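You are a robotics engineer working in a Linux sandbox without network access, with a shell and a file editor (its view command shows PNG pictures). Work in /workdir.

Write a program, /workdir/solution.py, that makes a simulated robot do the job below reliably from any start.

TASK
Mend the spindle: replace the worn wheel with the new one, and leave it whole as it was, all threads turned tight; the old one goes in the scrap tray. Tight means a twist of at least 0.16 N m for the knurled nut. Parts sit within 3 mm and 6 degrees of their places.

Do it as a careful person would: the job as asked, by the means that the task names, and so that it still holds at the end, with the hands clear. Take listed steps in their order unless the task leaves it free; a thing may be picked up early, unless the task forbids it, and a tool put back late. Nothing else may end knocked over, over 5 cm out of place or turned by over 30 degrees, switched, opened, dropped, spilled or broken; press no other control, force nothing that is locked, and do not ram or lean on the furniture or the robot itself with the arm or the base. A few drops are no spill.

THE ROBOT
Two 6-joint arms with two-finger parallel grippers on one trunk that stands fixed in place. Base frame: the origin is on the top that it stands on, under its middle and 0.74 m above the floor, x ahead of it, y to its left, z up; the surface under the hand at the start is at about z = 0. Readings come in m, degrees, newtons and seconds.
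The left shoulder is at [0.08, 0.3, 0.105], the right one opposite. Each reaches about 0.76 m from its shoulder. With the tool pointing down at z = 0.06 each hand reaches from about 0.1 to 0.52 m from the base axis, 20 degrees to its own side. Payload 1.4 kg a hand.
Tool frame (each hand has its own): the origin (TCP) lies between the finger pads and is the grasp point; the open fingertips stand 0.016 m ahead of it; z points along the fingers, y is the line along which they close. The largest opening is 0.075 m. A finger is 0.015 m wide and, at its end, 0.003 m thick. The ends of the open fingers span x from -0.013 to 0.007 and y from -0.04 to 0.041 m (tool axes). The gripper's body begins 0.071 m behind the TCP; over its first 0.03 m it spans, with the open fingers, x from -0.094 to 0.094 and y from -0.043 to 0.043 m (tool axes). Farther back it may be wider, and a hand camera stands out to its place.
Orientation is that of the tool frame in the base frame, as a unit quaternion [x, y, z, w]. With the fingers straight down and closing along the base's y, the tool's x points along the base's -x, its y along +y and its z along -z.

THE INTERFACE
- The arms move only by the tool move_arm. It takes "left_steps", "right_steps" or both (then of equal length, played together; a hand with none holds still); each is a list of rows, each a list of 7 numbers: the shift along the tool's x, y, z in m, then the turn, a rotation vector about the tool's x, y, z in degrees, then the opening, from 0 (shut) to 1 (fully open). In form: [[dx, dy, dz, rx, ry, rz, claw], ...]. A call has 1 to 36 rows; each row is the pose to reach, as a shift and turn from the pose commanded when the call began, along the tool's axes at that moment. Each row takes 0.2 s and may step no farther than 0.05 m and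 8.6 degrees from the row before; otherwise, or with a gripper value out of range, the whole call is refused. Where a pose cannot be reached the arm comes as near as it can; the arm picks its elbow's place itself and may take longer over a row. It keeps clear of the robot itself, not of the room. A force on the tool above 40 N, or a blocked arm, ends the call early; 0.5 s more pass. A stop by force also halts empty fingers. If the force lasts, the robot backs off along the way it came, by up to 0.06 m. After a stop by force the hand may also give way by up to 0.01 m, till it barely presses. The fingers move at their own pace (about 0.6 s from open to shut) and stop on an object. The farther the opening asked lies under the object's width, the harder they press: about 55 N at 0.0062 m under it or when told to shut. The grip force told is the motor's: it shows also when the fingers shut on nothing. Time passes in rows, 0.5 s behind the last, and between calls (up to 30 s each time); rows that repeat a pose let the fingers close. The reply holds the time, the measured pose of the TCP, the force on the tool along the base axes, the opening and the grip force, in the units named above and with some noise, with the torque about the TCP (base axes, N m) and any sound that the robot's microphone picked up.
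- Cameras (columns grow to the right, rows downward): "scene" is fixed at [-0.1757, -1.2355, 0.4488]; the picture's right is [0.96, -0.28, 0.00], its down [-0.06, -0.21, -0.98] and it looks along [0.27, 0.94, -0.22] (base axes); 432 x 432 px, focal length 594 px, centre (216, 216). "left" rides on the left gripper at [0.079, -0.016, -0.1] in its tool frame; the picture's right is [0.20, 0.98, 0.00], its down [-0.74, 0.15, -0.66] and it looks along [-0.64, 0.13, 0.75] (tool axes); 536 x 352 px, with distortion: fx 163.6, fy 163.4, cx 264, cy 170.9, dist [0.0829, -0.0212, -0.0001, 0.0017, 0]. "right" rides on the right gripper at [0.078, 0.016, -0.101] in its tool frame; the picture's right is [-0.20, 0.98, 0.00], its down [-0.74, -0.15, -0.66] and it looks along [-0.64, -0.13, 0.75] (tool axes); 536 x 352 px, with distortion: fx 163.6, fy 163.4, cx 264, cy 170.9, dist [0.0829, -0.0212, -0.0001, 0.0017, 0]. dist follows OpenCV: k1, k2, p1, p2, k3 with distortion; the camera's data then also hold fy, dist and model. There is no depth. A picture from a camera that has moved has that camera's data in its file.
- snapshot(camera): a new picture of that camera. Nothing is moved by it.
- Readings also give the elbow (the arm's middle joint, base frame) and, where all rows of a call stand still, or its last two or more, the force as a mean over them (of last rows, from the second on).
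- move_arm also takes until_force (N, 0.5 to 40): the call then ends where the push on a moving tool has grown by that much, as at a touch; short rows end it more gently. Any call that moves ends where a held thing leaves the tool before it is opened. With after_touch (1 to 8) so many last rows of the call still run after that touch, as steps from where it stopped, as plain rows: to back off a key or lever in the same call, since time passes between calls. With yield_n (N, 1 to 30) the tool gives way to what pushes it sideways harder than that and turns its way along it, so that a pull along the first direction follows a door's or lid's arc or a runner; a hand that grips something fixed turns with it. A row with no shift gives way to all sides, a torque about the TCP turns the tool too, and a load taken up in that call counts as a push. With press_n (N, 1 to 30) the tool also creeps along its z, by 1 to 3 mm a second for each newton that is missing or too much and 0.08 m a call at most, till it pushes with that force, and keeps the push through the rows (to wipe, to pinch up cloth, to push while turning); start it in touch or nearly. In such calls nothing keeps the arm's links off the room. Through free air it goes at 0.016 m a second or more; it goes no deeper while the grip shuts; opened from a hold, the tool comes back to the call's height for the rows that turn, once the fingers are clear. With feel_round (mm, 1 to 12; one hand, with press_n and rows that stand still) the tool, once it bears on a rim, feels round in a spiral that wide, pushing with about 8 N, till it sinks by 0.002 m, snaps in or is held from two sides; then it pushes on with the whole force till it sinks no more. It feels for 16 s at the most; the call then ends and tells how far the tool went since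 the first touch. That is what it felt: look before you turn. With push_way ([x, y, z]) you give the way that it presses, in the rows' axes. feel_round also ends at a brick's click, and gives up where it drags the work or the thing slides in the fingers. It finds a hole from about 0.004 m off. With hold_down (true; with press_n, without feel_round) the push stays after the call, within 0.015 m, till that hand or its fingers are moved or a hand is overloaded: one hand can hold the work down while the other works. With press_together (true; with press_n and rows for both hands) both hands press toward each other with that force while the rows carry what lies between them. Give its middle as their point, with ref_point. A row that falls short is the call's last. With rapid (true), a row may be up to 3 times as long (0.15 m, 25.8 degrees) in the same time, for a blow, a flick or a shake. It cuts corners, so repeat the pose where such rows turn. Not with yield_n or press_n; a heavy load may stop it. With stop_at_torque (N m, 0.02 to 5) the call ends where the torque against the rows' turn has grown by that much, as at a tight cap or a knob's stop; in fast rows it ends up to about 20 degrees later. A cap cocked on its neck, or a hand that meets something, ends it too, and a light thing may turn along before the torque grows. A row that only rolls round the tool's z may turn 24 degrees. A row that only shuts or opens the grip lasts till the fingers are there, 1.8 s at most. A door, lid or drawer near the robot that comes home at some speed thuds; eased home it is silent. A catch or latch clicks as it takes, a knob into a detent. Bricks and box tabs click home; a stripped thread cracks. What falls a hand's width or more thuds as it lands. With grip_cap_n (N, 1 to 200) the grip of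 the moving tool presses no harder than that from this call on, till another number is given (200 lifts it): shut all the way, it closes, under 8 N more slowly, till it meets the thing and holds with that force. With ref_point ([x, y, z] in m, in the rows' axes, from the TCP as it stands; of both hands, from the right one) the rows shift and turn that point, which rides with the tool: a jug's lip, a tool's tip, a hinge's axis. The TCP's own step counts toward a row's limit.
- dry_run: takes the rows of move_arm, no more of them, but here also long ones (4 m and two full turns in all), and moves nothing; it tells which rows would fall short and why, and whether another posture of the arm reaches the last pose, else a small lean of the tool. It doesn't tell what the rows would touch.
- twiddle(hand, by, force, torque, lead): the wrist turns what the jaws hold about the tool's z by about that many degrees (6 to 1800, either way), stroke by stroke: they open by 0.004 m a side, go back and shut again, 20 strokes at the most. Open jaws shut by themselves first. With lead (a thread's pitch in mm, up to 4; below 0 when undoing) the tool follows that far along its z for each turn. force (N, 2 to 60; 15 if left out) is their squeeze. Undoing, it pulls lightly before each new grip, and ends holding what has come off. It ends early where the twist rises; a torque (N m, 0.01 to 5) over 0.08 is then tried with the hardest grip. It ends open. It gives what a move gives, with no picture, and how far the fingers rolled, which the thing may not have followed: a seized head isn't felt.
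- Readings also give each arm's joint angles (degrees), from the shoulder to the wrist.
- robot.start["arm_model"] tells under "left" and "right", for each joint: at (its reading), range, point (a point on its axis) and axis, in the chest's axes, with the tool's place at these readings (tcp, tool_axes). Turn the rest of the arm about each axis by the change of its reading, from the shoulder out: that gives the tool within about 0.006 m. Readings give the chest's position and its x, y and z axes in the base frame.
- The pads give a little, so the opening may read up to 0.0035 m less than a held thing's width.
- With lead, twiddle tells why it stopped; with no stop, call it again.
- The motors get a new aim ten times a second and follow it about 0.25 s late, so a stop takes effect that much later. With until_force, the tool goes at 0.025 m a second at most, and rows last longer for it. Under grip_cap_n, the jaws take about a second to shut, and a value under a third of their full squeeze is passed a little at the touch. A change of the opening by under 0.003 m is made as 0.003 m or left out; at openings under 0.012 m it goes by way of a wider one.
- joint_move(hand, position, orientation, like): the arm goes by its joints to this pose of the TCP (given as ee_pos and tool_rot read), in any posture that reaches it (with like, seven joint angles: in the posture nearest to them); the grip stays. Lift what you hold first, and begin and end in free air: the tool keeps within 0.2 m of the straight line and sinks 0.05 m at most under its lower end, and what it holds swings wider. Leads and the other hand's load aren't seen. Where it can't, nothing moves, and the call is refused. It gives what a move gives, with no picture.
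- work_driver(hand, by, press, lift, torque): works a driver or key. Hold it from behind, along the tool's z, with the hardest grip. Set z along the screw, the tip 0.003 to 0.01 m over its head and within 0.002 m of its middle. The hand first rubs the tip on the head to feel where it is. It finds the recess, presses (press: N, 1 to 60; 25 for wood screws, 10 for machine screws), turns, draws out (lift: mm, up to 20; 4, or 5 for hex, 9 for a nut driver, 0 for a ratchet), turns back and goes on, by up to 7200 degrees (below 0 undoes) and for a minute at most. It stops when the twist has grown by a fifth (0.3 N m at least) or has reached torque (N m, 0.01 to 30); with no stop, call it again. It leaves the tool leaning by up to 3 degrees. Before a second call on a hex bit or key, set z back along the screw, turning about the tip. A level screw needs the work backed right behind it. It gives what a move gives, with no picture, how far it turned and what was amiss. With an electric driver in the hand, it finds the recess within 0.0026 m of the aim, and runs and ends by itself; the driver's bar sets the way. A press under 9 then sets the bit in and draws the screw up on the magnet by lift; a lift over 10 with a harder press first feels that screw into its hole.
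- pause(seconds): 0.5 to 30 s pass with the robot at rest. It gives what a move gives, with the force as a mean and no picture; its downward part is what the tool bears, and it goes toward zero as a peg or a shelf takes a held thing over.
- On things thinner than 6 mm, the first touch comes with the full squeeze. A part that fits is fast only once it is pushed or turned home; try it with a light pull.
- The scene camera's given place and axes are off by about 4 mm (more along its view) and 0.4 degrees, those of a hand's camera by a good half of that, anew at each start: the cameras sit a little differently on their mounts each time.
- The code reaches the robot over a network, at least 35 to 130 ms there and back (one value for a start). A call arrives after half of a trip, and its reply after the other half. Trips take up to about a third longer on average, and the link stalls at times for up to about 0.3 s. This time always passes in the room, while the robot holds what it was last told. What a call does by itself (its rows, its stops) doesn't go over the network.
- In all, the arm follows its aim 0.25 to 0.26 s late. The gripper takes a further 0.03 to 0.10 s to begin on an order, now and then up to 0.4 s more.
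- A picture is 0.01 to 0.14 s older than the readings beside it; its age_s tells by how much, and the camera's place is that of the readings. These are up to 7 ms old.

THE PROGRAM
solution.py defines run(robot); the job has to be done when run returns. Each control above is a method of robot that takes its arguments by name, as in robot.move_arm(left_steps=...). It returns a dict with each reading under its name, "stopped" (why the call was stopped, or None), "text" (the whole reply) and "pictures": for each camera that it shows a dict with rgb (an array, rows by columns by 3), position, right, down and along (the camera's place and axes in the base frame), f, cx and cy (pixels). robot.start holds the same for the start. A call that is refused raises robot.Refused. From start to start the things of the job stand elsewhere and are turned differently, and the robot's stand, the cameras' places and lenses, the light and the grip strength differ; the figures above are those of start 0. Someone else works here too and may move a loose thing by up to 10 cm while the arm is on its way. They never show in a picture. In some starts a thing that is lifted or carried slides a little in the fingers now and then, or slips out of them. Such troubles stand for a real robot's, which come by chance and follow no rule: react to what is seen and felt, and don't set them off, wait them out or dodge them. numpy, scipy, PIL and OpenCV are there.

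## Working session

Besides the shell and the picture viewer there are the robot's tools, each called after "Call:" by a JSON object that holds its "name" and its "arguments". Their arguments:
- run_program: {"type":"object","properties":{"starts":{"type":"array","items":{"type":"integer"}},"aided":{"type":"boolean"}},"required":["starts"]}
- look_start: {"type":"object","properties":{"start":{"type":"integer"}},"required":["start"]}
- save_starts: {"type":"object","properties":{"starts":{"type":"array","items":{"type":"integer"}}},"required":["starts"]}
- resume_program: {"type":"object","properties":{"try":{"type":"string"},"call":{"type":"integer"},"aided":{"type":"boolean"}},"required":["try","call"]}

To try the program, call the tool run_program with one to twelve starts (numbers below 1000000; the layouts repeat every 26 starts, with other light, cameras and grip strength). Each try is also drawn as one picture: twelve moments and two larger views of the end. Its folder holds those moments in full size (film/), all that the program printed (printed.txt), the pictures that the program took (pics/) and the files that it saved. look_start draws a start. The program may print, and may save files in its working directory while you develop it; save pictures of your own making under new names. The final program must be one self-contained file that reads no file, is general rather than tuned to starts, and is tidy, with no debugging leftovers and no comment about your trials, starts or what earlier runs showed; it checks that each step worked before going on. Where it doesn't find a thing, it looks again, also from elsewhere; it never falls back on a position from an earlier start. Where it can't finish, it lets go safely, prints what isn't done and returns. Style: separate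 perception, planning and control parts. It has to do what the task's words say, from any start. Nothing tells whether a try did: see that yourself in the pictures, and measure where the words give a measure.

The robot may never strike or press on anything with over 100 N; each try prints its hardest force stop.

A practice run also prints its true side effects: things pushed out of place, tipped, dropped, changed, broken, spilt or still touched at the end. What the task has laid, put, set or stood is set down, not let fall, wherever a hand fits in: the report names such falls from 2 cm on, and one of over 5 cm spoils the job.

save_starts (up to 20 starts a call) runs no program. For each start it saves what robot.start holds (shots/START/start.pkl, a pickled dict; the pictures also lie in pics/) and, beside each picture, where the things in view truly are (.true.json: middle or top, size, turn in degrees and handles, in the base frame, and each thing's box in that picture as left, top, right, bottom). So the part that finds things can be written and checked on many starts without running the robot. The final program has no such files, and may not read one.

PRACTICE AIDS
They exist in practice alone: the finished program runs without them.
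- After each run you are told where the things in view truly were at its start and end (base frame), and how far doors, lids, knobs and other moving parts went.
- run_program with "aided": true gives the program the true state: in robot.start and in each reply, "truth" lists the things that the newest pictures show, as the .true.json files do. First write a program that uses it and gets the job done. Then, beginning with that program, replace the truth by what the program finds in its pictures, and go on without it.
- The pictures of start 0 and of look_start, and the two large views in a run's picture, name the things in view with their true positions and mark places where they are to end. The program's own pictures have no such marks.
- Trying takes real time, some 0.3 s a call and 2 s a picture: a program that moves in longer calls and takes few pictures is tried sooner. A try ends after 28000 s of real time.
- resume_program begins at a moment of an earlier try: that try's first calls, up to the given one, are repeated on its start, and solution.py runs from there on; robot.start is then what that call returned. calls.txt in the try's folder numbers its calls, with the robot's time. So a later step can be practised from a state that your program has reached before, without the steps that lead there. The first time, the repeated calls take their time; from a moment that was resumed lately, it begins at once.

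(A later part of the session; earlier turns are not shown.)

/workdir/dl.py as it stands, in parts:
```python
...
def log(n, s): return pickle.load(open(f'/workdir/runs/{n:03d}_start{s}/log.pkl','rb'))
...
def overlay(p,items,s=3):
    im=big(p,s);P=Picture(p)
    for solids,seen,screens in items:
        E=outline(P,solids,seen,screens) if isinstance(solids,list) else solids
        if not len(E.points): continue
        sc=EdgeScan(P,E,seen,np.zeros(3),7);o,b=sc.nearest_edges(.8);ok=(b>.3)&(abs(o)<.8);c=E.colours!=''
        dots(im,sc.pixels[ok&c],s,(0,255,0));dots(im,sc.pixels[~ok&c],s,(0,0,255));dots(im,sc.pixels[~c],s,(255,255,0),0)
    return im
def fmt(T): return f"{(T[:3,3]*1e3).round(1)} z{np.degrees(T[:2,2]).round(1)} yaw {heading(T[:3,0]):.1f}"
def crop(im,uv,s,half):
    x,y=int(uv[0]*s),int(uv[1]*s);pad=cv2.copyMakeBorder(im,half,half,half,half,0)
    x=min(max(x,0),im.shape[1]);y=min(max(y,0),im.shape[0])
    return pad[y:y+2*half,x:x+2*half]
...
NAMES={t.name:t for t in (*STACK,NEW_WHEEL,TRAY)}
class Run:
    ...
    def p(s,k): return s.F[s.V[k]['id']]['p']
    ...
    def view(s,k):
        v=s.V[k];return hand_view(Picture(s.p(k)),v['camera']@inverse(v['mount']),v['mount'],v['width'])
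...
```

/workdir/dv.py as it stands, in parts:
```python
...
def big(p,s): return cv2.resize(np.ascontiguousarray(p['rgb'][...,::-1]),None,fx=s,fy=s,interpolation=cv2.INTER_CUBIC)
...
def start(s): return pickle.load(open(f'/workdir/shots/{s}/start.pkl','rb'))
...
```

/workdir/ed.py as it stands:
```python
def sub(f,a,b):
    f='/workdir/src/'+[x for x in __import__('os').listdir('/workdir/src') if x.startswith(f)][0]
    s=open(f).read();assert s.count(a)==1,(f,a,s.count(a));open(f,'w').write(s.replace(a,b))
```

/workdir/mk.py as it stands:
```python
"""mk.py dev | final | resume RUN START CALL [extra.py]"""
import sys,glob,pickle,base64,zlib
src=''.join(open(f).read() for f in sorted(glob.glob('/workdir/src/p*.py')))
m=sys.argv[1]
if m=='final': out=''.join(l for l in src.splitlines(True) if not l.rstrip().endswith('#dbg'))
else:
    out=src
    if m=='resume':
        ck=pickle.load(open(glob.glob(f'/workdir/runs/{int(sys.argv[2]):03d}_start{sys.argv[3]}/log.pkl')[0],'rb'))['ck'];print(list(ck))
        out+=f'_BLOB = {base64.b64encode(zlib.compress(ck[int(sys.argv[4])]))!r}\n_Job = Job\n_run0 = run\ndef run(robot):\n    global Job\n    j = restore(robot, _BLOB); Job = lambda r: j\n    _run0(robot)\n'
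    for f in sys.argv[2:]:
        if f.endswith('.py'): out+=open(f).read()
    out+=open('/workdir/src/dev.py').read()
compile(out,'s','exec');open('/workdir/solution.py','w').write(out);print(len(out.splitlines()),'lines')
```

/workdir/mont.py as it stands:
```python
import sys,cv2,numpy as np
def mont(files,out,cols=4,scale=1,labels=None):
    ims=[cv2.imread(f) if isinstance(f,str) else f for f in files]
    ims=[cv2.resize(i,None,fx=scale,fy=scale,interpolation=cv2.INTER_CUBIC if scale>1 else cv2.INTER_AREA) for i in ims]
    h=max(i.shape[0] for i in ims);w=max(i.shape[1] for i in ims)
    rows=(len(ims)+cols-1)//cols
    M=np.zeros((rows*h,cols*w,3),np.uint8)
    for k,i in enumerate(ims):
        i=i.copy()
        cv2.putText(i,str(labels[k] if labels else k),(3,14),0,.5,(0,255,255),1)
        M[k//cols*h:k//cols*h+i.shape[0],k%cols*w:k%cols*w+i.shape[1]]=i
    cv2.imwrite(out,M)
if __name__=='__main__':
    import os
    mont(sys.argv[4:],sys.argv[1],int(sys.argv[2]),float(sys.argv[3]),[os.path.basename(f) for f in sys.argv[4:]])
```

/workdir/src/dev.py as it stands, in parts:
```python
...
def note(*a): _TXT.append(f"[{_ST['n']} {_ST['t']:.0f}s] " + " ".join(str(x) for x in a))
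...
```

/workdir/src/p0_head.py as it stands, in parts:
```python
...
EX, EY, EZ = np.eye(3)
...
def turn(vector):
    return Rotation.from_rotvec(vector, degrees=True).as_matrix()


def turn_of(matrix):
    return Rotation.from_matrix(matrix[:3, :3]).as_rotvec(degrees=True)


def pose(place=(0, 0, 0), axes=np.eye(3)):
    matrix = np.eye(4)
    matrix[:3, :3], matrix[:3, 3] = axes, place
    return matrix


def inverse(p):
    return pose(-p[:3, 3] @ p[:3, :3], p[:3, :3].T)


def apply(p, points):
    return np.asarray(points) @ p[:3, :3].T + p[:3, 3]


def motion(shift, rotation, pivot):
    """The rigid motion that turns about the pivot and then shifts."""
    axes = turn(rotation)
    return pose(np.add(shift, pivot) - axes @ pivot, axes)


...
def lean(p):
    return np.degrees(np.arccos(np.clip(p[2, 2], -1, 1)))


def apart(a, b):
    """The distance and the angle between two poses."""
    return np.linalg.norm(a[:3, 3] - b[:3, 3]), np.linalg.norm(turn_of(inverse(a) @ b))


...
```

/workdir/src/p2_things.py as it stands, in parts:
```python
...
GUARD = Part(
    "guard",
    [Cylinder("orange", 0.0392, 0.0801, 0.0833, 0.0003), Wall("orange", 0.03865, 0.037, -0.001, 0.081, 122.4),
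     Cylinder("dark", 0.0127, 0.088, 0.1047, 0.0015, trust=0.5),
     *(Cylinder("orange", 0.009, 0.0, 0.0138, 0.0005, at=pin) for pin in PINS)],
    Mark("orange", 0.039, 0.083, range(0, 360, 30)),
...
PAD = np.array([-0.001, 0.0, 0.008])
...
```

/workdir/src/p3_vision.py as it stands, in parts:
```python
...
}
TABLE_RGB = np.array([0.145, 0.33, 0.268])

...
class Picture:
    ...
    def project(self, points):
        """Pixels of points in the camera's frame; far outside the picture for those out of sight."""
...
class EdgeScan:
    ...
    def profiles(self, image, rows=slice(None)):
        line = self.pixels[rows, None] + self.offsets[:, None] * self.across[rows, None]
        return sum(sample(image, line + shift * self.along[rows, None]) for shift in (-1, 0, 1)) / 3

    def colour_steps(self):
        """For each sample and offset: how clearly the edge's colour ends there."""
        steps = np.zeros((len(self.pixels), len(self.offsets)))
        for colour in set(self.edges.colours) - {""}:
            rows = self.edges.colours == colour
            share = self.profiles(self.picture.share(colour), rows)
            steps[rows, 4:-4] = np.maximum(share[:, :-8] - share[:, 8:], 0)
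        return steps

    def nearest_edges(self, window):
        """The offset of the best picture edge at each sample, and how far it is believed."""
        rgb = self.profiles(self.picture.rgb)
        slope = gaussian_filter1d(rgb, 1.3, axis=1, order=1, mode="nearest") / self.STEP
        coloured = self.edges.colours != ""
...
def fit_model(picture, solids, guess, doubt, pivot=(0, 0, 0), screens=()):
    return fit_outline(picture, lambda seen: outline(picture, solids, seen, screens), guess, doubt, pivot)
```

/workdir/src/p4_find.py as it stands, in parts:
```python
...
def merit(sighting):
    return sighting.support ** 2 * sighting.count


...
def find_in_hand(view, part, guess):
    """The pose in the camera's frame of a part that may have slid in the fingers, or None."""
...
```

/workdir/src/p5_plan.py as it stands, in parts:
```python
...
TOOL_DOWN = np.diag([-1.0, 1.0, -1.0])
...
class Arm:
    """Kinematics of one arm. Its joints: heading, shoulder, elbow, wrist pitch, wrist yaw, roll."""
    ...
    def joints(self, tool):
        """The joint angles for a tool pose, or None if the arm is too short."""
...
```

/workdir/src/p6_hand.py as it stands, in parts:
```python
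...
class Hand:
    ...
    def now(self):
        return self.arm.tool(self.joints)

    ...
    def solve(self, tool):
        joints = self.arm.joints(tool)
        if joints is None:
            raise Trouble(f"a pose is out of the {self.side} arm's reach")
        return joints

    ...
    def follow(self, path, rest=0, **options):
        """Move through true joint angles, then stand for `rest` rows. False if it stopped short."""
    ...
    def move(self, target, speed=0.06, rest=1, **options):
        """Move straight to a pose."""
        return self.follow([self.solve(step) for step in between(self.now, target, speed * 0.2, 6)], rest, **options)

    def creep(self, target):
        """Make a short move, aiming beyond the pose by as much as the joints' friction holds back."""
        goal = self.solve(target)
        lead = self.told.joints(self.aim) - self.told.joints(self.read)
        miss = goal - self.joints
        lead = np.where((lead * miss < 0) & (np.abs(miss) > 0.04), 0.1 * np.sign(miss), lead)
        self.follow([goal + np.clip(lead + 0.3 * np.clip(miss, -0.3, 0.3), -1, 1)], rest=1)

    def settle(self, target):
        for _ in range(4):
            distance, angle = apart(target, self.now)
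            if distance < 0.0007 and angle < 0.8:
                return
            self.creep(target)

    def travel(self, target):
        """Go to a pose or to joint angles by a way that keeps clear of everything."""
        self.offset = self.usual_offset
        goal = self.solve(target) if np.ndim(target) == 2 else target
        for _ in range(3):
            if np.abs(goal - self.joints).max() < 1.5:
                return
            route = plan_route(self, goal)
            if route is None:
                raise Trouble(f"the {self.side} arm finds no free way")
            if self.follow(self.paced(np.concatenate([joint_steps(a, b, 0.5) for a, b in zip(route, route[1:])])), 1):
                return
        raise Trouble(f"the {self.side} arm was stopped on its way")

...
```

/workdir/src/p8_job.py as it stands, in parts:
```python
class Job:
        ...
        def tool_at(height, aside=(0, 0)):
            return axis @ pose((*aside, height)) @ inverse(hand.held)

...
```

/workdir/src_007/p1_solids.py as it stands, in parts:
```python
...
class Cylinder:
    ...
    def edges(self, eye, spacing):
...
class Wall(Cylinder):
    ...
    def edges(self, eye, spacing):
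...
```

```bash
cd /workdir && cat > a2.py <<'EOF'
from dl import *
ims=[]
for n,s,ks in ((9,1,(231,233,235,249)),(9,13,(236,238,246)),(9,20,(245,))):
  R=Run(n,s)
  for k in ks:
    v=R.view(k);V=R.V[k];P=NAMES[V['part']];g=inverse(V['mount'])@V['held'];seen=find_in_hand(v,P,g)
    uv=v.picture.project(apply(seen,[0,0,.007]))
    ims.append(np.vstack([crop(big(R.p(k),4),uv,4,120),crop(overlay(R.p(k),[(P.solids,seen,v.screens)],4),uv,4,120)]))
cv2.imwrite('v/a.png',np.hstack(ims))
EOF
OMP_NUM_THREADS=1 python3 a2.py
```

```text
(no output)
```

View /workdir/v/a.png

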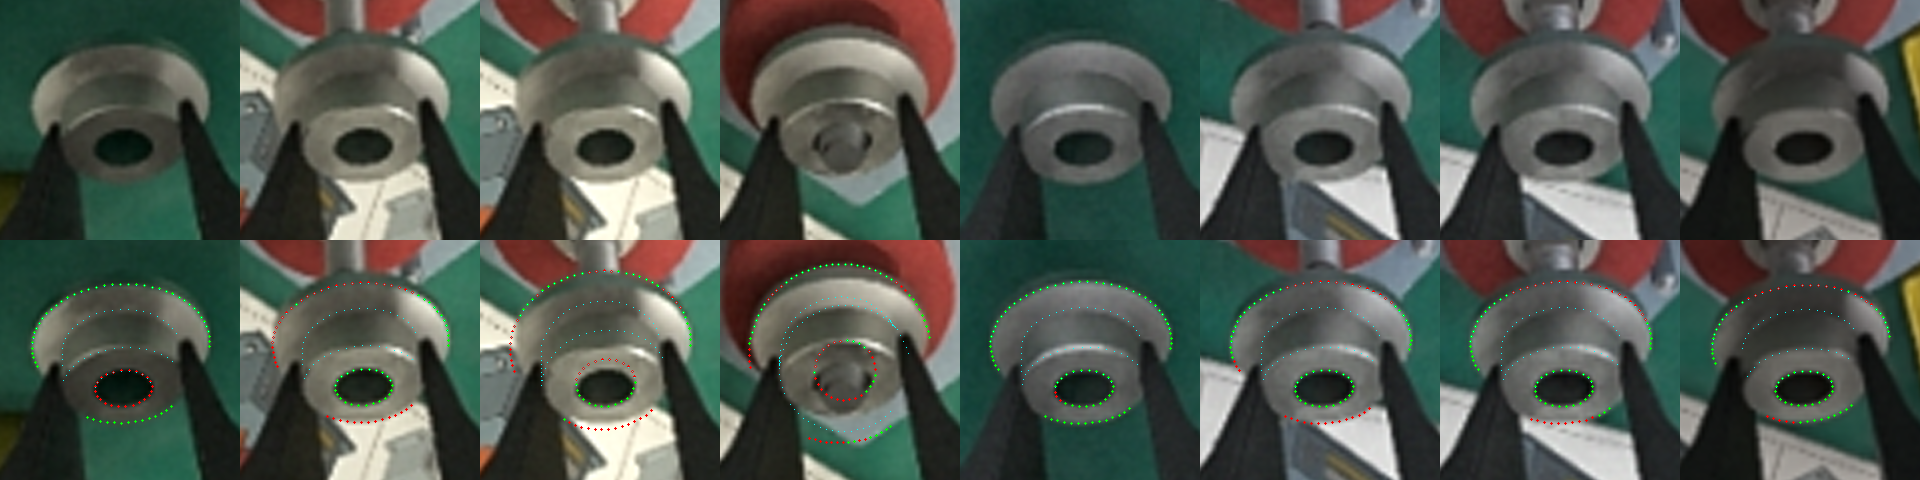

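```bash
cd /workdir && cat > a3.py <<'EOF'
from dl import *
def moves(n,s,side='right'):
    L=log(n,s)['log'];st=L[0]['r'];arm=Arm(st['arm_model'][side],st['chest position'])
    rd=lambda r:pose(r[side+'_ee_pos'],Rotation.from_quat(r[side+'_tool_rot']).as_matrix())
    aim=rd(st);prev=aim;out=[]
    for e in L:
        if e['name']!='move_arm' or side+'_steps' not in e['kw']: continue
        rows=e['kw'][side+'_steps'];a0=aim;aims=[a0@pose(r[:3],turn(r[3:6])) for r in rows];aim=aims[-1];now=rd(e['r'])
        if e['r']['stopped']: aim=now
        else: out.append(dict(n=e['n'],rows=len(rows),a0=arm.joints(a0),a=arm.joints(aim),q0=arm.joints(prev),q=arm.joints(now),f=e['r'][side+'_wrist_force'],dp=(aim-now)[:3,3],j=np.delete(e['r'][side+'_joint angles'],2),z=now[2,3]))
        prev=now
    return out
if __name__=='__main__':
  W=300;im=np.full((4*W,6*W,3),255,np.uint8)
  for i,s in enumerate((1,3,13,20)):
    M=[m for m in moves(9,s) if np.abs(m['f']).max()<1.6]
    for j in range(6):
        o=np.array([j*W+W//2,i*W+W//2]);cv2.rectangle(im,tuple(o-W//2),tuple(o+W//2),(0,0,0));cv2.line(im,(o[0],o[1]-W//2),(o[0],o[1]+W//2),(180,)*3)
        for g in(-.5,0,.5): cv2.line(im,(o[0]-W//2,int(o[1]+g*120)),(o[0]+W//2,int(o[1]+g*120)),(180,)*3)
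        for m in M:
            x=np.clip((m['a']-m['q0'])[j],-2.8,2.8)*50;y=np.clip((m['a']-m['q'])[j],-1.2,1.2)*120
            cv2.circle(im,(int(o[0]+x),int(o[1]-y)),2,(0,0,255) if m['rows']<=2 else (255,0,0),-1)
  cv2.imwrite('v/a.png',im)
EOF
OMP_NUM_THREADS=1 python3 a3.py
```

```text
(no output)
```

View /workdir/v/a.png

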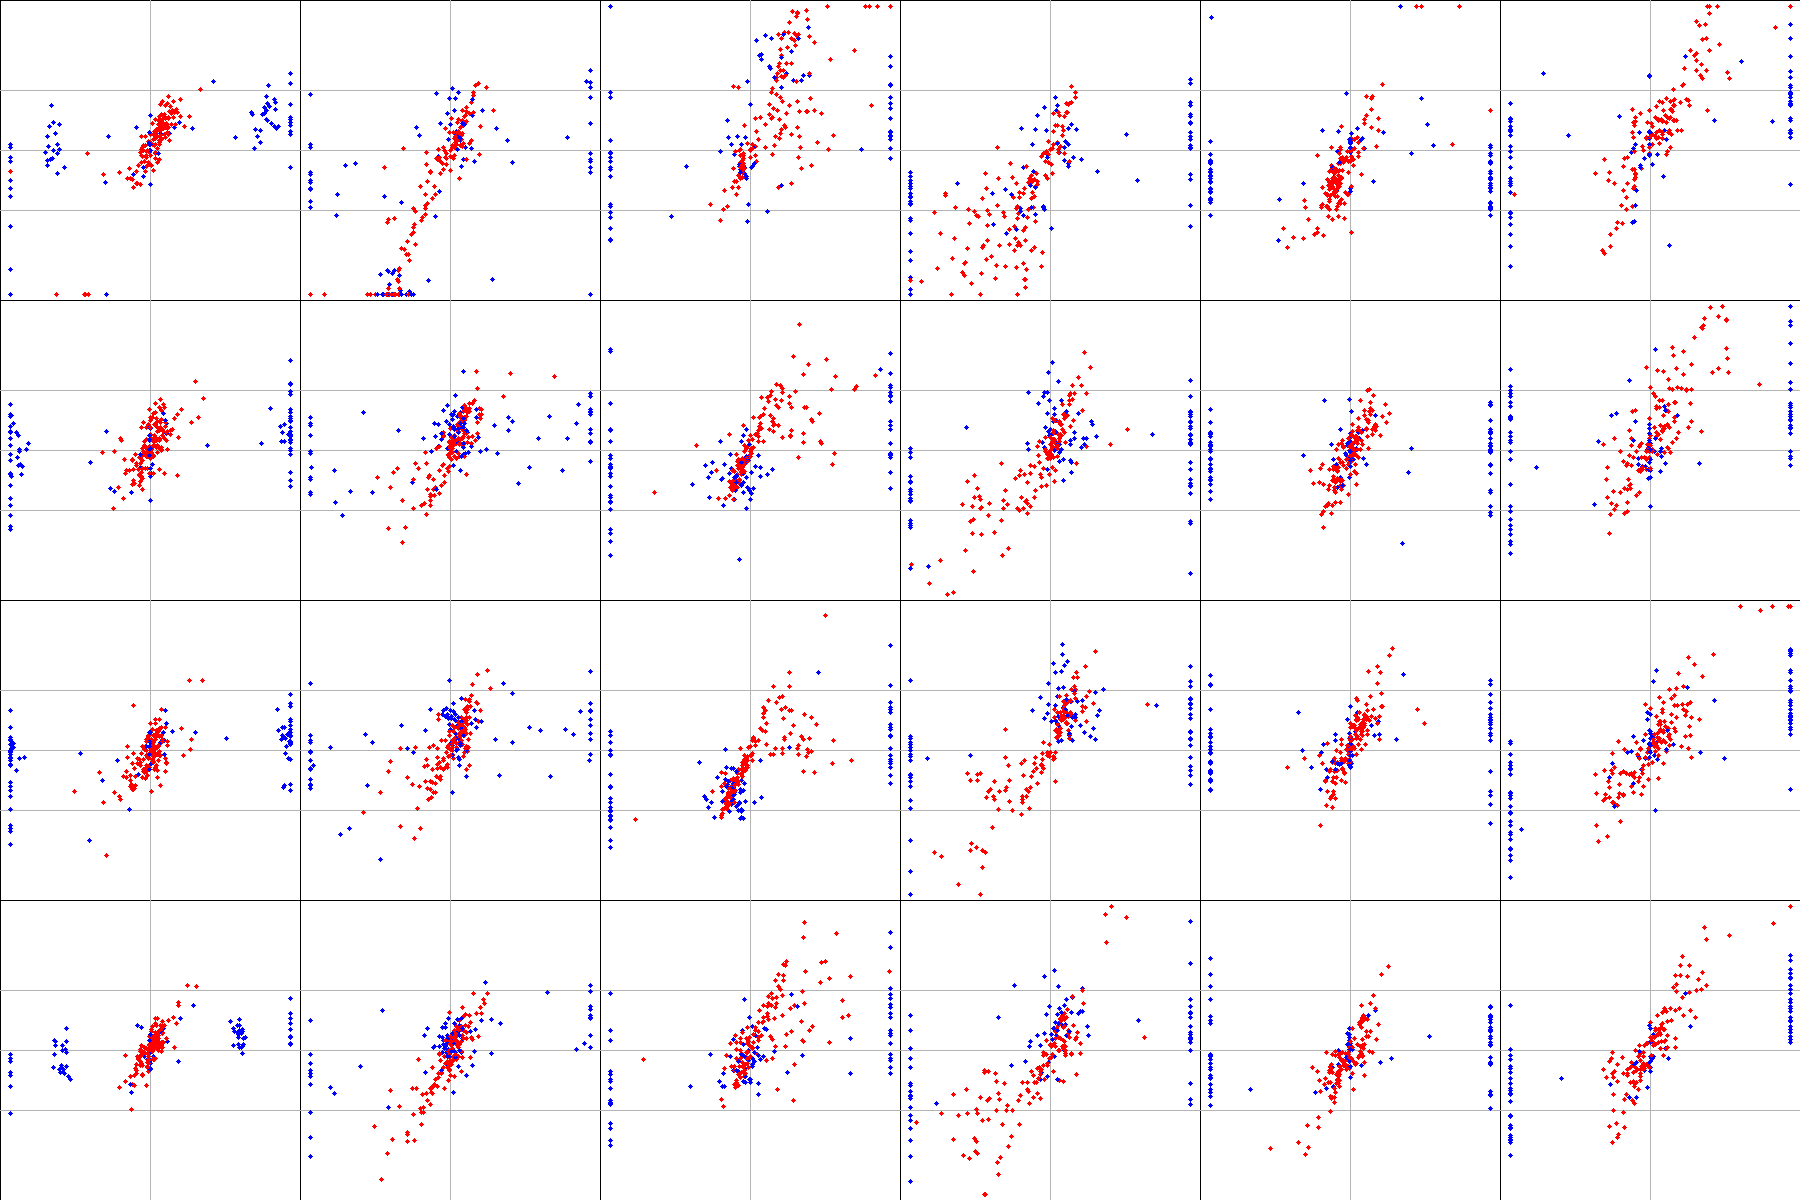

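```bash
cd /workdir && cat > a4.py <<'EOF'
from dl import *
for s in (3,13):
  L=log(9,s)['log'];P=np.array([e['r']['left_ee_pos'] for e in L[60:] if 'left_ee_pos' in e['r']]);print('idle arm std mm',P.std(0)*1e3,np.diff(P,axis=0).std(0)*1e3); print((P[:12]*1e3).T)
  side='right';rd=lambda r:pose(r[side+'_ee_pos'],Rotation.from_quat(r[side+'_tool_rot']).as_matrix())
  aim=prev=rd(L[0]['r'])
  for e in L:
    if e['name']!='move_arm' or side+'_steps' not in e['kw']: continue
    r=e['kw'][side+'_steps'][-1];a0=aim;aim=aim@pose(r[:3],turn(r[3:6]));now=rd(e['r'])
    if s==3 and (223<e['n']<245 or 383<e['n']<397): print(e['n'],len(e['kw'][side+'_steps']),'daim',((aim-a0)[:3,3]*1e3).round(1),'dread',((now-prev)[:3,3]*1e3).round(1),'lag',((aim-now)[:3,3]*1e3).round(1),np.delete(e['r']['right_joint angles'],2))
    prev=now
EOF
OMP_NUM_THREADS=1 python3 a4.py
```

```text
idle arm std mm [0.1645 0.2542 0.0393] [0.0299 0.0348 0.012 ]
[[196.8 196.8 196.8 196.7 196.7 196.8 196.7 196.7 196.7 196.7 196.7 196.6]
 [428.6 428.6 428.5 428.5 428.5 428.4 428.5 428.5 428.4 428.4 428.4 428.4]
 [222.2 222.2 222.1 222.1 222.1 222.1 222.1 222.1 222.1 222.1 222.1 222.1]]
224 5 daim [ -0.8   0.2 -39.8] dread [ -0.3   0.6 -37.7] lag [-1.4 -0.8 -2.1] [-76.7  -0.2 127.7  38.2  88.6  -2.3]
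226 2 daim [ 0.1 -2.9 -2. ] dread [-0.7 -0.2 -0.4] lag [-0.6 -3.5 -3.8] [-76.8  -0.1 127.6  38.1  88.6  -2.1]
227 2 daim [ 0.8 -2.5 -0.4] dread [ 0.  -0.5  0.1] lag [ 0.2 -5.5 -4.3] [-76.9   0.6 126.9  38.9  88.6  -2. ]
228 2 daim [ 0.7  3.1 -2.7] dread [1.  0.4 0. ] lag [-0.1 -2.8 -7. ] [-76.6   0.6 126.9  38.8  88.8  -2. ]
229 2 daim [-1.9  3.6 -2.7] dread [-0.6 -0.1 -0.5] lag [-1.4  0.9 -9.3] [-76.7   0.2 127.3  38.4  88.7  -2.3]
230 1 daim [0. 0. 0.] dread [ 0.1 -2.5  1.1] lag [ -1.5   3.4 -10.4] [-76.7   0.4 127.   38.3  88.8  -2.5]
231 6 daim [ 1.5 -3.6 47.4] dread [ 0.3  3.1 34.4] lag [-0.3 -3.3  2.6] [-76.4  -2.3 121.3  47.3  89.   -2.2]
233 22 daim [ 78.2 384.3 114.1] dread [ 77.7 378.7 117.1] lag [ 0.2  2.3 -0.4] [ 38.7 -19.3 108.   78.9  87.5  -3.2]
235 2 daim [-1.   0.1 -6.3] dread [-1.2  0.7 -6.8] lag [0.4 1.8 0.1] [ 39.2 -19.4 109.6  77.7  87.8  -2.8]
237 2 daim [-0.2  1.1 -4.3] dread [-0.1  1.5 -4.4] lag [0.3 1.4 0.3] [ 39.6 -19.6 110.8  76.6  87.9  -2.5]
239 2 daim [ 0.7  0.5 -2.4] dread [ 0.   0.1 -2.8] lag [1.  1.7 0.7] [ 40.  -20.  111.6  75.8  88.4  -2.3]
241 2 daim [ 0.3 -0.2 -5.8] dread [ 1.3  0.6 -5.8] lag [-0.   1.   0.7] [ 39.8 -20.  113.   74.4  88.3  -1.9]
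242 2 daim [-1.1  0.2 -3.2] dread [-0.6  0.4 -3. ] lag [-0.6  0.8  0.5] [ 39.7 -20.5 114.   73.5  87.9  -2.4]
243 2 daim [ 0.3 -1.1 -3.5] dread [-0.1 -1.1 -3. ] lag [-0.2  0.8  0. ] [ 39.6 -20.4 114.6  73.2  88.   -2.5]
244 7 daim [ -0.   -0.3 -27.1] dread [  0.5   1.  -22.8] lag [-0.7 -0.6 -4.3] [ 39.7 -20.9 120.2  68.   88.   -2.4]
385 8 daim [ -2.4  -3.5 -57.3] dread [ -1.8  -1.6 -56.7] lag [ 0.   6.3 -1.6] [ 38.8 -35.5 116.   68.7  87.5  -2.3]
387 2 daim [ 2.5  1.1 -2. ] dread [ 0.5  1.7 -1.1] lag [ 2.   5.7 -2.5] [ 39.1 -36.3 117.   67.4  87.5  -2. ]
389 2 daim [ 1.2 -0.4 -5.1] dread [ 0.7  1.2 -5.6] lag [ 2.5  4.1 -2. ] [ 39.4 -36.  118.   66.6  87.8  -1.6]
391 2 daim [-0.4 -1.8  2.3] dread [ 0.8 -0.5 -0.1] lag [1.3 2.8 0.4] [ 39.3 -36.  118.   66.5  87.9  -1.7]
393 2 daim [-0.9 -0.7 -4.6] dread [ 2.4 -0.8 -2.5] lag [-2.   3.  -1.7] [ 38.4 -36.1 118.8  65.7  87.5  -2.5]
394 2 daim [-0.8  2.7 -4.6] dread [-2.7  0.9 -4.5] lag [-0.1  4.8 -1.8] [ 39.  -37.4 120.6  64.6  87.5  -2.2]
395 2 daim [-0.1 -1.2 -5.2] dread [ 1.  -0.5 -1.5] lag [-1.2  4.1 -5.5] [ 38.5 -37.1 120.7  64.5  87.3  -2.2]
396 5 daim [ -2.5  -0.7 -16.1] dread [ -0.2  -0.3 -14.8] lag [-3.5  3.7 -6.8] [ 38.4 -38.4 124.7  61.6  87.1  -2.3]
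idle arm std mm [0.1352 0.0695 0.2286] [0.0278 0.0514 0.0184]
[[208.6 208.6 208.6 208.6 208.6 208.6 208.6 208.6 208.6 208.6 208.6 208.6]
 [448.5 448.5 448.5 448.5 448.5 448.5 448.5 448.5 448.5 448.5 448.5 448.5]
 [238.3 238.3 238.3 238.3 238.3 238.4 238.4 238.4 238.4 238.4 238.5 238.5]]
```

```bash
cd /workdir && cat > a5.py <<'EOF'
from a3 import *
M=moves(9,3);p=None
for m in M:
    if 383<m['n']<397 or 232<m['n']<244: print(m['n'],'da',(m['a']-m['a0']).round(2),'dj',(m['j']-p['j']).round(1),'lag',(m['a']-m['j']+[0,0,0,0,90,0]).round(2), 'q-j',(m['q']-m['j']+[0,0,0,0,90,0]).round(1))
    p=m
for s in (1,3,13,20):
  L=log(9,s)['log'];side='right';rd=lambda r:pose(r[side+'_ee_pos'],Rotation.from_quat(r[side+'_tool_rot']).as_matrix())
  aim=a0=rd(L[0]['r']);A=[];B=[]
  for e in L:
    if e['name']!='move_arm' or side+'_steps' not in e['kw']: continue
    if e['r']['stopped']: break
    r=e['kw'][side+'_steps'][-1];aim=aim@pose(r[:3],turn(r[3:6]))
    if len(e['kw'][side+'_steps'])>5 and r[6]>.1: A.append(aim);B.append(rd(e['r']))
  A,B=np.array(A),np.array(B)
  f=lambda x:np.concatenate([((motion(x[:3]/1e3,x[3:],a0[:3,3])@A-B)[:,:3,3]*1e3).ravel(),((motion(x[:3]/1e3,x[3:],a0[:3,3])@A-B)[:,:3,:3]*100).ravel()])
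  x=least_squares(f,np.zeros(6)).x;n=3*len(A);print(s,x.round(2),f(0*x)[:n].reshape(-1,3).std(0),f(x)[:n].reshape(-1,3).std(0),'start',turn_of(TOOL_DOWN@a0[:3,:3].T).round(2))
EOF
OMP_NUM_THREADS=1 python3 a5.py
```

```text
233 da [115.91 -16.59 -12.94  31.44   1.09  -0.19] dj [115.1 -17.  -13.3  31.6  -1.5  -1. ] lag [ 0.55  0.33 -0.17 -0.25  4.77  0.51] q-j [-0.   0.1 -0.1  0.   5.  -0.1]
235 da [ 0.52 -0.36  1.69 -1.2  -0.4   0.25] dj [ 0.5 -0.1  1.6 -1.2  0.3  0.4] lag [ 0.57  0.08 -0.08 -0.26  4.07  0.36] q-j [ 0.1 -0.1  0.  -0.   4.2  0.1]
237 da [ 0.48 -0.54  1.35 -1.31 -0.34  0.5 ] dj [ 0.4 -0.2  1.2 -1.1  0.1  0.3] lag [ 0.65 -0.26  0.08 -0.47  3.63  0.56] q-j [ 0.1  0.2 -0.2  0.1  4.1  0.1]
239 da [ 0.07 -0.23  0.72 -0.81 -0.14  0.13] dj [ 0.4 -0.4  0.8 -0.8  0.5  0.2] lag [ 0.32 -0.1   0.   -0.48  3.    0.49] q-j [-0.   0.   0.1 -0.1  3.3 -0. ]
241 da [-0.69 -0.18  1.47 -1.23  0.67 -0.02] dj [-0.2  0.   1.4 -1.4 -0.1  0.4] lag [-0.18 -0.28  0.07 -0.31  3.77  0.07] q-j [-0.1  0.   0.  -0.   3.5 -0.2]
242 da [ 0.28 -0.41  1.   -0.71  0.16 -0.69] dj [-0.1 -0.5  1.  -0.9 -0.4 -0.5] lag [ 0.21 -0.19  0.07 -0.12  4.33 -0.12] q-j [ 0.   0.1  0.  -0.   4.2 -0. ]
243 da [ 0.05  0.05  0.76 -0.5  -0.48  0.3 ] dj [-0.1  0.1  0.6 -0.3  0.1 -0.1] lag [ 0.36 -0.25  0.23 -0.32  3.75  0.28] q-j [-0.1 -0.1  0.1 -0.1  4.1 -0.1]
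385 da [ -0.93  -5.86  16.88 -10.75   0.75  -0.61] dj [ -0.1  -5.8  16.5 -10.    0.    0. ] lag [-0.15 -0.4   0.2  -1.09  4.99  0.19] q-j [-0.   0.1 -0.1  0.   5.1 -0.2]
387 da [ 0.59 -0.51  0.96 -1.3  -0.17  0.46] dj [ 0.3 -0.8  1.  -1.3  0.   0.3] lag [ 0.14 -0.11  0.17 -1.1   4.81  0.35] q-j [-0.   0.  -0.1  0.   5.  -0. ]
389 da [ 0.21  0.52  0.78 -0.61 -0.28  0.28] dj [ 0.3  0.3  1.  -0.8  0.3  0.4] lag [ 0.05  0.11 -0.05 -0.9   4.24  0.23] q-j [-0.   0.   0.  -0.   4.4 -0. ]
391 da [-0.42 -0.47 -0.11 -0.09  0.   -0.67] dj [-0.1  0.   0.  -0.1  0.1 -0.1] lag [-0.28 -0.36 -0.16 -0.89  4.14 -0.34] q-j [ 0.   0.1  0.  -0.   4.1 -0. ]
393 da [-0.66 -0.54  1.32 -0.8   0.68 -0.57] dj [-0.9 -0.1  0.8 -0.8 -0.4 -0.8] lag [-0.04 -0.79  0.36 -0.89  5.22 -0.1 ] q-j [-0.  -0.   0.  -0.1  5.   0. ]
394 da [ 0.57 -0.68  1.34 -0.71  0.11  0.55] dj [ 0.6 -1.3  1.8 -1.1  0.   0.3] lag [-0.07 -0.18 -0.1  -0.5   5.34  0.15] q-j [ 0.1  0.1 -0.1 -0.   4.8  0.2]
395 da [-0.49  0.81  0.55 -0.14  0.3  -0.25] dj [-0.5  0.3  0.1 -0.1 -0.2  0. ] lag [-0.06  0.34  0.34 -0.54  5.84 -0.09] q-j [-0.   0.  -0.  -0.   5.5 -0.1]
396 da [ 0.3  -1.45  4.29 -2.72 -0.56  0.07] dj [-0.1 -1.3  4.  -2.9 -0.2 -0.1] lag [ 0.34  0.19  0.63 -0.35  5.48  0.08] q-j [ 0.1 -0.1  0.1 -0.1  5.6  0.1]
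1 [ 0.16  0.42 -0.45  0.07  0.16  0.22] [1.0488 0.9142 0.9237] [0.9013 0.9243 0.9132] start [-0.23 -1.38  0.  ]
3 [-0.19  0.25  0.    0.01  0.    0.13] [0.7047 0.8458 1.3839] [0.7226 0.8446 1.3865] start [-0.23 -0.92 -0.11]
13 [ 0.25 -0.26 -0.26 -0.12 -0.12  0.06] [0.8701 0.8426 1.089 ] [0.8293 0.8256 0.9984] start [-0.34 -1.95  0.  ]
20 [ 0.14  0.18 -0.06  0.1  -0.06 -0.02] [1.0293 0.687  1.1587] [1.0339 0.6681 1.1488] start [-0.57 -1.49 -0.92]
```

```bash
cd /workdir && python3 - <<'EOF'
from ed import sub
sub('p3','''        steps = np.zeros((len(self.pixels), len(self.offsets)))
        for colour in set(self.edges.colours) - {""}:
            rows = self.edges.colours == colour
            share = self.profiles(self.picture.share(colour), rows)
            steps[rows, 4:-4] = np.maximum(share[:, :-8] - share[:, 8:], 0)
        return steps
''','''        steps = np.zeros((len(self.pixels), len(self.offsets)))
        for colour in set(self.edges.colours) - {""}:
            rows = self.edges.colours == colour
            share = self.profiles(self.picture.share(colour), rows)
            steps[rows, 4:-4] = np.maximum(share[:, :-8] - share[:, 8:], 0)
            if colour in GREYS:
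                light = np.log(self.profiles(self.picture.rgb, rows).mean(2) + 0.1)
                rise = np.max([sign * (light[:, 7:-1] - light[:, 1:-7]) for sign in GREYS[colour]], axis=0)
                steps[rows, 4:-4] = np.maximum(steps[rows, 4:-4], share[:, :-8] * np.clip(3 * rise - 0.2, 0, 0.9))
        return steps
''')
sub('p3','''TABLE_RGB =''','''# A grey also ends where it gets lighter (1) or darker (-1).
GREYS = {"steel": (1, -1), "dark": (1,)}
TABLE_RGB =''')
sub('p6','''        goal = self.solve(target)
        lead = self.told.joints(self.aim) - self.told.joints(self.read)
        miss = goal - self.joints
        lead = np.where((lead * miss < 0) & (np.abs(miss) > 0.04), 0.1 * np.sign(miss), lead)
        self.follow([goal + np.clip(lead + 0.3 * np.clip(miss, -0.3, 0.3), -1, 1)], rest=1)
''','''        point = PAD if self.part is None else self.held[:3, 3]
        lag = apply(self.aim, point) - apply(self.read, point)
        self.move(pose(0.75 * np.clip(lag, -0.003, 0.003)) @ target, 0.02)
''')
sub('p6','''        for _ in range(4):
            distance, angle = apart(target, self.now)
            if distance < 0.0007 and angle < 0.8:
                return
            self.creep(target)
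''','''        for _ in range(3):
            if apart(target, self.now)[0] > 0.0008:
                self.creep(target)
''')
EOF
python3 -c "
from dv import start
print(start(0)['arm_model']['right']['range'])"
cat > a6.py <<'EOF'
"""in-hand fit test with perturbed guesses"""
from dl import *
rng=np.random.default_rng(1);name=sys.argv[1];S,A=float(sys.argv[2]),float(sys.argv[3])
for n,s in eval(sys.argv[4]):
    R=Run(n,s);o=[];P=NAMES[name];ref=None;last=-99
    for k,V in R.V.items():
        if V['part']!=name: ref=None;continue
        v=R.view(k)
        if ref is None: ref=V['mount']@find_in_hand(v,P,inverse(V['mount'])@V['held']);cnt=0
        cnt+=1
        if cnt>3: continue
        for t in range(3):
            g=motion(rng.uniform(-1,1,3)*[S,S/8,S]/1e3*(t>0),rng.uniform(-1,1,3)*[A/8,A,A/8]*(t>0),PAD)@ref
            seen=find_in_hand(v,P,inverse(V['mount'])@g)
            if seen is None: o.append('None');continue
            d=inverse(ref)@V['mount']@seen;o.append(f"{np.linalg.norm(d[:2,3])*1e3:.1f}/{lean(d):.0f}"+(f"({fit_model(v.picture,P.solids,seen,[1e-4]*3+[.1]*3,screens=v.screens).support:.2f})" if t==0 else ''))
    print(n,s,' '.join(o))
EOF
export OMP_NUM_THREADS=1; (python3 a6.py flange 6 15 "[(9,1),(9,3),(9,13),(9,20)]" > o1 & python3 a6.py nut 6 15 "[(9,1),(9,3),(9,13),(9,20)]" >o2; wait; cat o1 o2)
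```

```text
[[-148.0, 173.0], [-88.0, 118.0], [0.0, 0.0], [2.0, 175.0], [-88.0, 88.0], [2.0, 178.0], [-118.0, 118.0]]
9 1 0.1/0(0.70) 0.4/0 0.2/0 0.3/0(0.76) 0.4/1 0.3/0 0.0/0(0.77) 0.2/0 0.7/1 0.3/0(0.79) 0.3/0 0.5/10 0.4/1(0.78) 0.1/0 0.5/10
9 3 0.0/0(0.91) 0.0/0 0.0/0 0.1/0(0.89) 0.3/0 0.0/0 0.1/0(0.88) 0.1/0 0.1/0 0.1/0(0.92) 0.2/0 0.2/0 0.2/0(0.90) 0.2/0 0.3/1
9 13 0.1/0(0.90) 0.1/0 0.0/0 0.1/1(0.92) 0.3/1 0.1/1 0.0/0(1.00) 0.1/0 0.0/0 0.2/0(0.91) 0.3/0 0.3/0 0.1/0(0.93) 0.3/0 0.2/1
9 20 0.0/0(0.80) 0.2/0 0.5/1 0.4/1(0.92) 0.6/1 0.6/1 0.1/0(0.92) 0.1/0 0.4/0 0.1/0(0.81) 0.9/12 1.1/12 0.1/0(0.76) 0.1/0 0.1/0
9 1 0.2/0(0.81) 0.8/2 1.1/2 3.1/4(0.62) 0.2/2 3.5/4 0.5/0(0.62) 1.5/1 3.2/2 1.9/2(0.96) 2.0/3 1.0/2 2.2/2(0.93) 2.8/3 1.9/2
9 3 0.4/1(0.75) 0.2/1 0.6/1 0.6/1(0.84) 0.2/0 1.0/1 0.3/0(0.79) 0.1/0 0.0/0 0.2/1(0.86) 0.3/1 0.3/1 0.4/1(0.97) 0.6/1 2.0/3
9 13 0.3/0(0.70) 0.5/1 0.9/0 0.3/3(0.59) 1.4/2 1.6/4 0.2/0(0.58) 0.6/1 0.3/0 0.3/1(0.86) 0.5/1 0.5/1 0.5/1(0.91) 0.9/2 0.5/1
9 20 0.2/0(0.81) 2.2/2 2.9/3 0.4/1(0.62) 0.7/2 1.0/2 0.5/0(0.63) 0.2/0 1.2/2 0.8/1(0.95) 0.2/0 0.2/0 0.7/1(1.00) 0.7/1 0.5/1
```

```bash
cd /workdir && cat > a2.py <<'EOF'
from dl import *
ims=[]
for n,s,ks in eval(sys.argv[1]):
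  R=Run(n,s)
  for k in ks:
    v=R.view(k);V=R.V[k];P=NAMES[V['part']];g=inverse(V['mount'])@V['held'];seen=find_in_hand(v,P,g)
    if seen is None: seen=g;print('none')
    uv=v.picture.project(apply(seen,[0,0,P.height/2]));z=6 if P.radius<.02 else 3 if P.radius<.03 else 1.5
    print(k,fmt(V['mount']@seen))
    ims.append(np.vstack([crop(big(R.p(k),z),uv,z,150),crop(overlay(R.p(k),[(P.solids,seen,v.screens)],z),uv,z,150)]))
cv2.imwrite('v/a.png',np.hstack(ims))
EOF
OMP_NUM_THREADS=1 python3 a2.py "[(9,1,(268,272)),(9,3,(260,266)),(9,13,(263,267))]"
```

```text
268 [-1.8 -0.4 22.1] z[-8.9  1.2] yaw 180.0
272 [ 0.5  0.1 19.5] z[-11.2   0.4] yaw 180.0
260 [ 0.4  0.  19.3] z[-9. -0.] yaw 180.0
266 [-0.2  0.1 20. ] z[-8.3 -0.2] yaw -180.0
263 [ 0.9  0.3 18.5] z[-9.9 -0.4] yaw -180.0
267 [ 0.5 -0.  18.8] z[-9.   0.6] yaw -180.0
```

View /workdir/v/a.png

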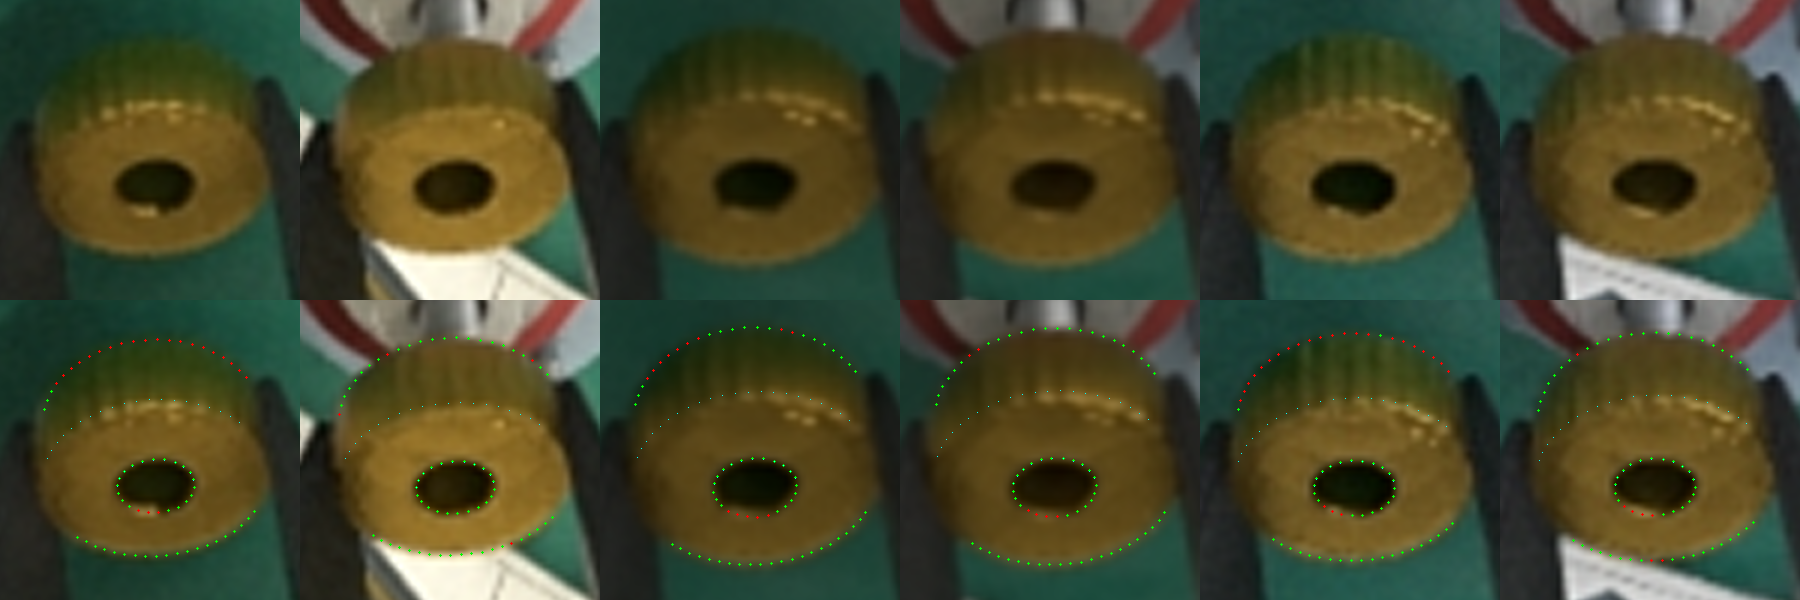

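```bash
cd /workdir && python3 - <<'EOF'
from ed import sub
sub('p3','"brass": (56, 26, 0.42, 2.0, 0.10, 2.0)','"brass": (78, 48, 0.42, 2.0, 0.10, 2.0)')
sub('p4','''    fits = []
    for shift, angle in ((0.002, 3.0), (0.005, 8.0)):
        doubt = np.array([shift] * 3 + [angle, angle, angle if part is GUARD else 0.01])
        fit = fit_model(view.picture, part.solids, guess, doubt, part.pad * EZ, view.screens)
        fits.append(fit_model(view.picture, part.solids, fit.seen, doubt / 2, part.pad * EZ, view.screens))
        if fits[-1].support > 0.7:
            break
    best = max(fits, key=merit)
    note("    in hand", [(round(f.support, 2), f.count) for f in fits])  #dbg
    return best.seen if best.support > 0.35 else None
''','''    def fit_from(start, shift, angle):
        doubt = [shift] * 3 + [angle] * 3 if part is GUARD else [shift, shift / 3, shift, angle / 3, angle, 0.01]
        return fit_model(view.picture, part.solids, start, doubt, pivot, view.screens)

    pivot = part.pad * EZ
    best = kept = fit_from(guess, 0.001, 1.0)
    distance, angle = apart(guess, kept.seen)
    if kept.support < 0.66 or distance > 0.002 or angle > 2:
        starts = [guess @ motion(0, swing * axis, pivot) for swing in (0, -12, 12, -24, 24)]
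        slid = max((fit_from(fit_from(start, 0.005, 5.0).seen, 0.002, 3.0) for start in starts), key=merit)
        best = slid if merit(slid) > 1.1 * merit(kept) else kept
    note("    in hand", [(round(f.support, 2), f.count) for f in (kept, best)[:1 + (best is not kept)]])  #dbg
    return best.seen if best.support > 0.5 else None
''')
sub('p4','''def find_in_hand(view, part, guess):
    """The pose in the camera's frame of a part that may have slid in the fingers, or None."""''','''def find_in_hand(view, part, mount, held):
    """The pose in the tool's frame of a part that may have slid or swung in the fingers, or None."""''')
sub('p4','''    pivot = part.pad * EZ
    best =''','''    guess, pivot, axis = inverse(mount) @ held, apply(inverse(held), PAD), held[1, :3]
    best =''')
sub('p4','return best.seen if best.support > 0.5 else None','return mount @ best.seen if best.support > 0.5 else None')
sub('p7','''            seen = find_in_hand(view, hand.part, inverse(hand.mount) @ hand.held)
            if seen is not None:
                hand.held = hand.mount @ seen
''','''            held = find_in_hand(view, hand.part, hand.mount, hand.held)
            if held is not None:
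                if apart(held, hand.held)[0] > 0.0025 or apart(held, hand.held)[1] > 3: note("SLID", fmt(hand.held), "->", fmt(held))  #dbg
                hand.held = held
''')
sub('p8','TIGHT = 0.3','TIGHT = 0.45')
sub('p8','np.arange(0, 45, 1.0)','np.arange(1.5, 50, 1.5)')
sub('p8','for depth in (0.0, 0.004, 0.007):','for depth in (0.0, 0.004, 0.008):')
sub('p8','hand.move(tool_at(bottom - push), 0.025)','hand.move(tool_at(bottom - push), 0.025, until_force=GENTLE)')
sub('p8','if not hand.move(pose(moved) @ tool):','if not hand.move(pose(moved) @ tool, until_force=GENTLE):')
sub('p6','''

class Trouble(Exception):''','''
# The push at which a move that may meet something is ended, in N.
GENTLE = 20


class Trouble(Exception):''')
EOF
sed -i "s/g=inverse(V\['mount'\])@V\['held'\];seen=find_in_hand(v,P,g)/g=inverse(V['mount'])@V['held'];seen=find_in_hand(v,P,V['mount'],V['held']);seen=None if seen is None else inverse(V['mount'])@seen/" a2.py
sed -i "s/V\['mount'\]@find_in_hand(v,P,inverse(V\['mount'\])@V\['held'\])/find_in_hand(v,P,V['mount'],V['held'])/; s/find_in_hand(v,P,inverse(V\['mount'\])@g)/find_in_hand(v,P,V['mount'],g)/; s/d=inverse(ref)@V\['mount'\]@seen;/d=inverse(ref)@seen;seen=inverse(V['mount'])@seen;/" a6.py
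export OMP_NUM_THREADS=1; (python3 a6.py flange 6 15 "[(9,1),(9,20)]" > o1 & python3 a6.py nut 6 15 "[(9,1),(9,13)]" >o2; wait; cat o1 o2); time python3 a6.py guard 6 15 "[(9,1)]"; python3 mk.py dev
```

```text
9 1 0.2/0(0.75) 0.3/0 0.5/0 0.4/0(0.76) 0.7/1 0.2/2 0.0/0(0.77) 0.9/0 0.2/1 0.2/0(0.81) 0.6/1 0.6/1 0.2/0(0.79) 0.5/1 1.6/3
9 20 0.2/0(0.80) 0.4/3 0.1/1 0.3/0(0.92) 1.7/3 1.0/1 0.2/0(0.92) 0.3/1 0.4/0 0.2/0(0.81) 0.3/0 0.8/2 0.2/0(0.76) 0.5/3 0.4/0
9 1 0.2/0(0.79) 0.4/2 1.5/2 0.3/1(0.90) 2.0/3 1.8/3 0.5/1(0.89) 1.8/1 2.3/2 0.2/0(0.93) 0.3/1 5.1/9 0.1/0(0.93) 0.2/0 0.6/0
9 13 0.2/0(0.68) 0.8/1 0.4/0 0.4/1(0.99) 0.8/1 0.5/2 0.2/0(0.96) 0.5/1 0.8/1 0.1/1(0.86) 0.6/2 0.6/3 0.0/1(0.89) 0.7/2 0.1/1
9 1 0.2/0(0.77) 0.1/0 0.2/0 4.3/2(0.88) 4.2/2 4.2/2 0.1/0(0.84) 0.2/0 1.1/0 0.2/0(0.76) 0.2/0 0.2/0 0.6/0(0.70) 0.5/0 0.8/1
1767 lines
real	0m11.225s
user	0m10.324s
sys	0m0.280s
```

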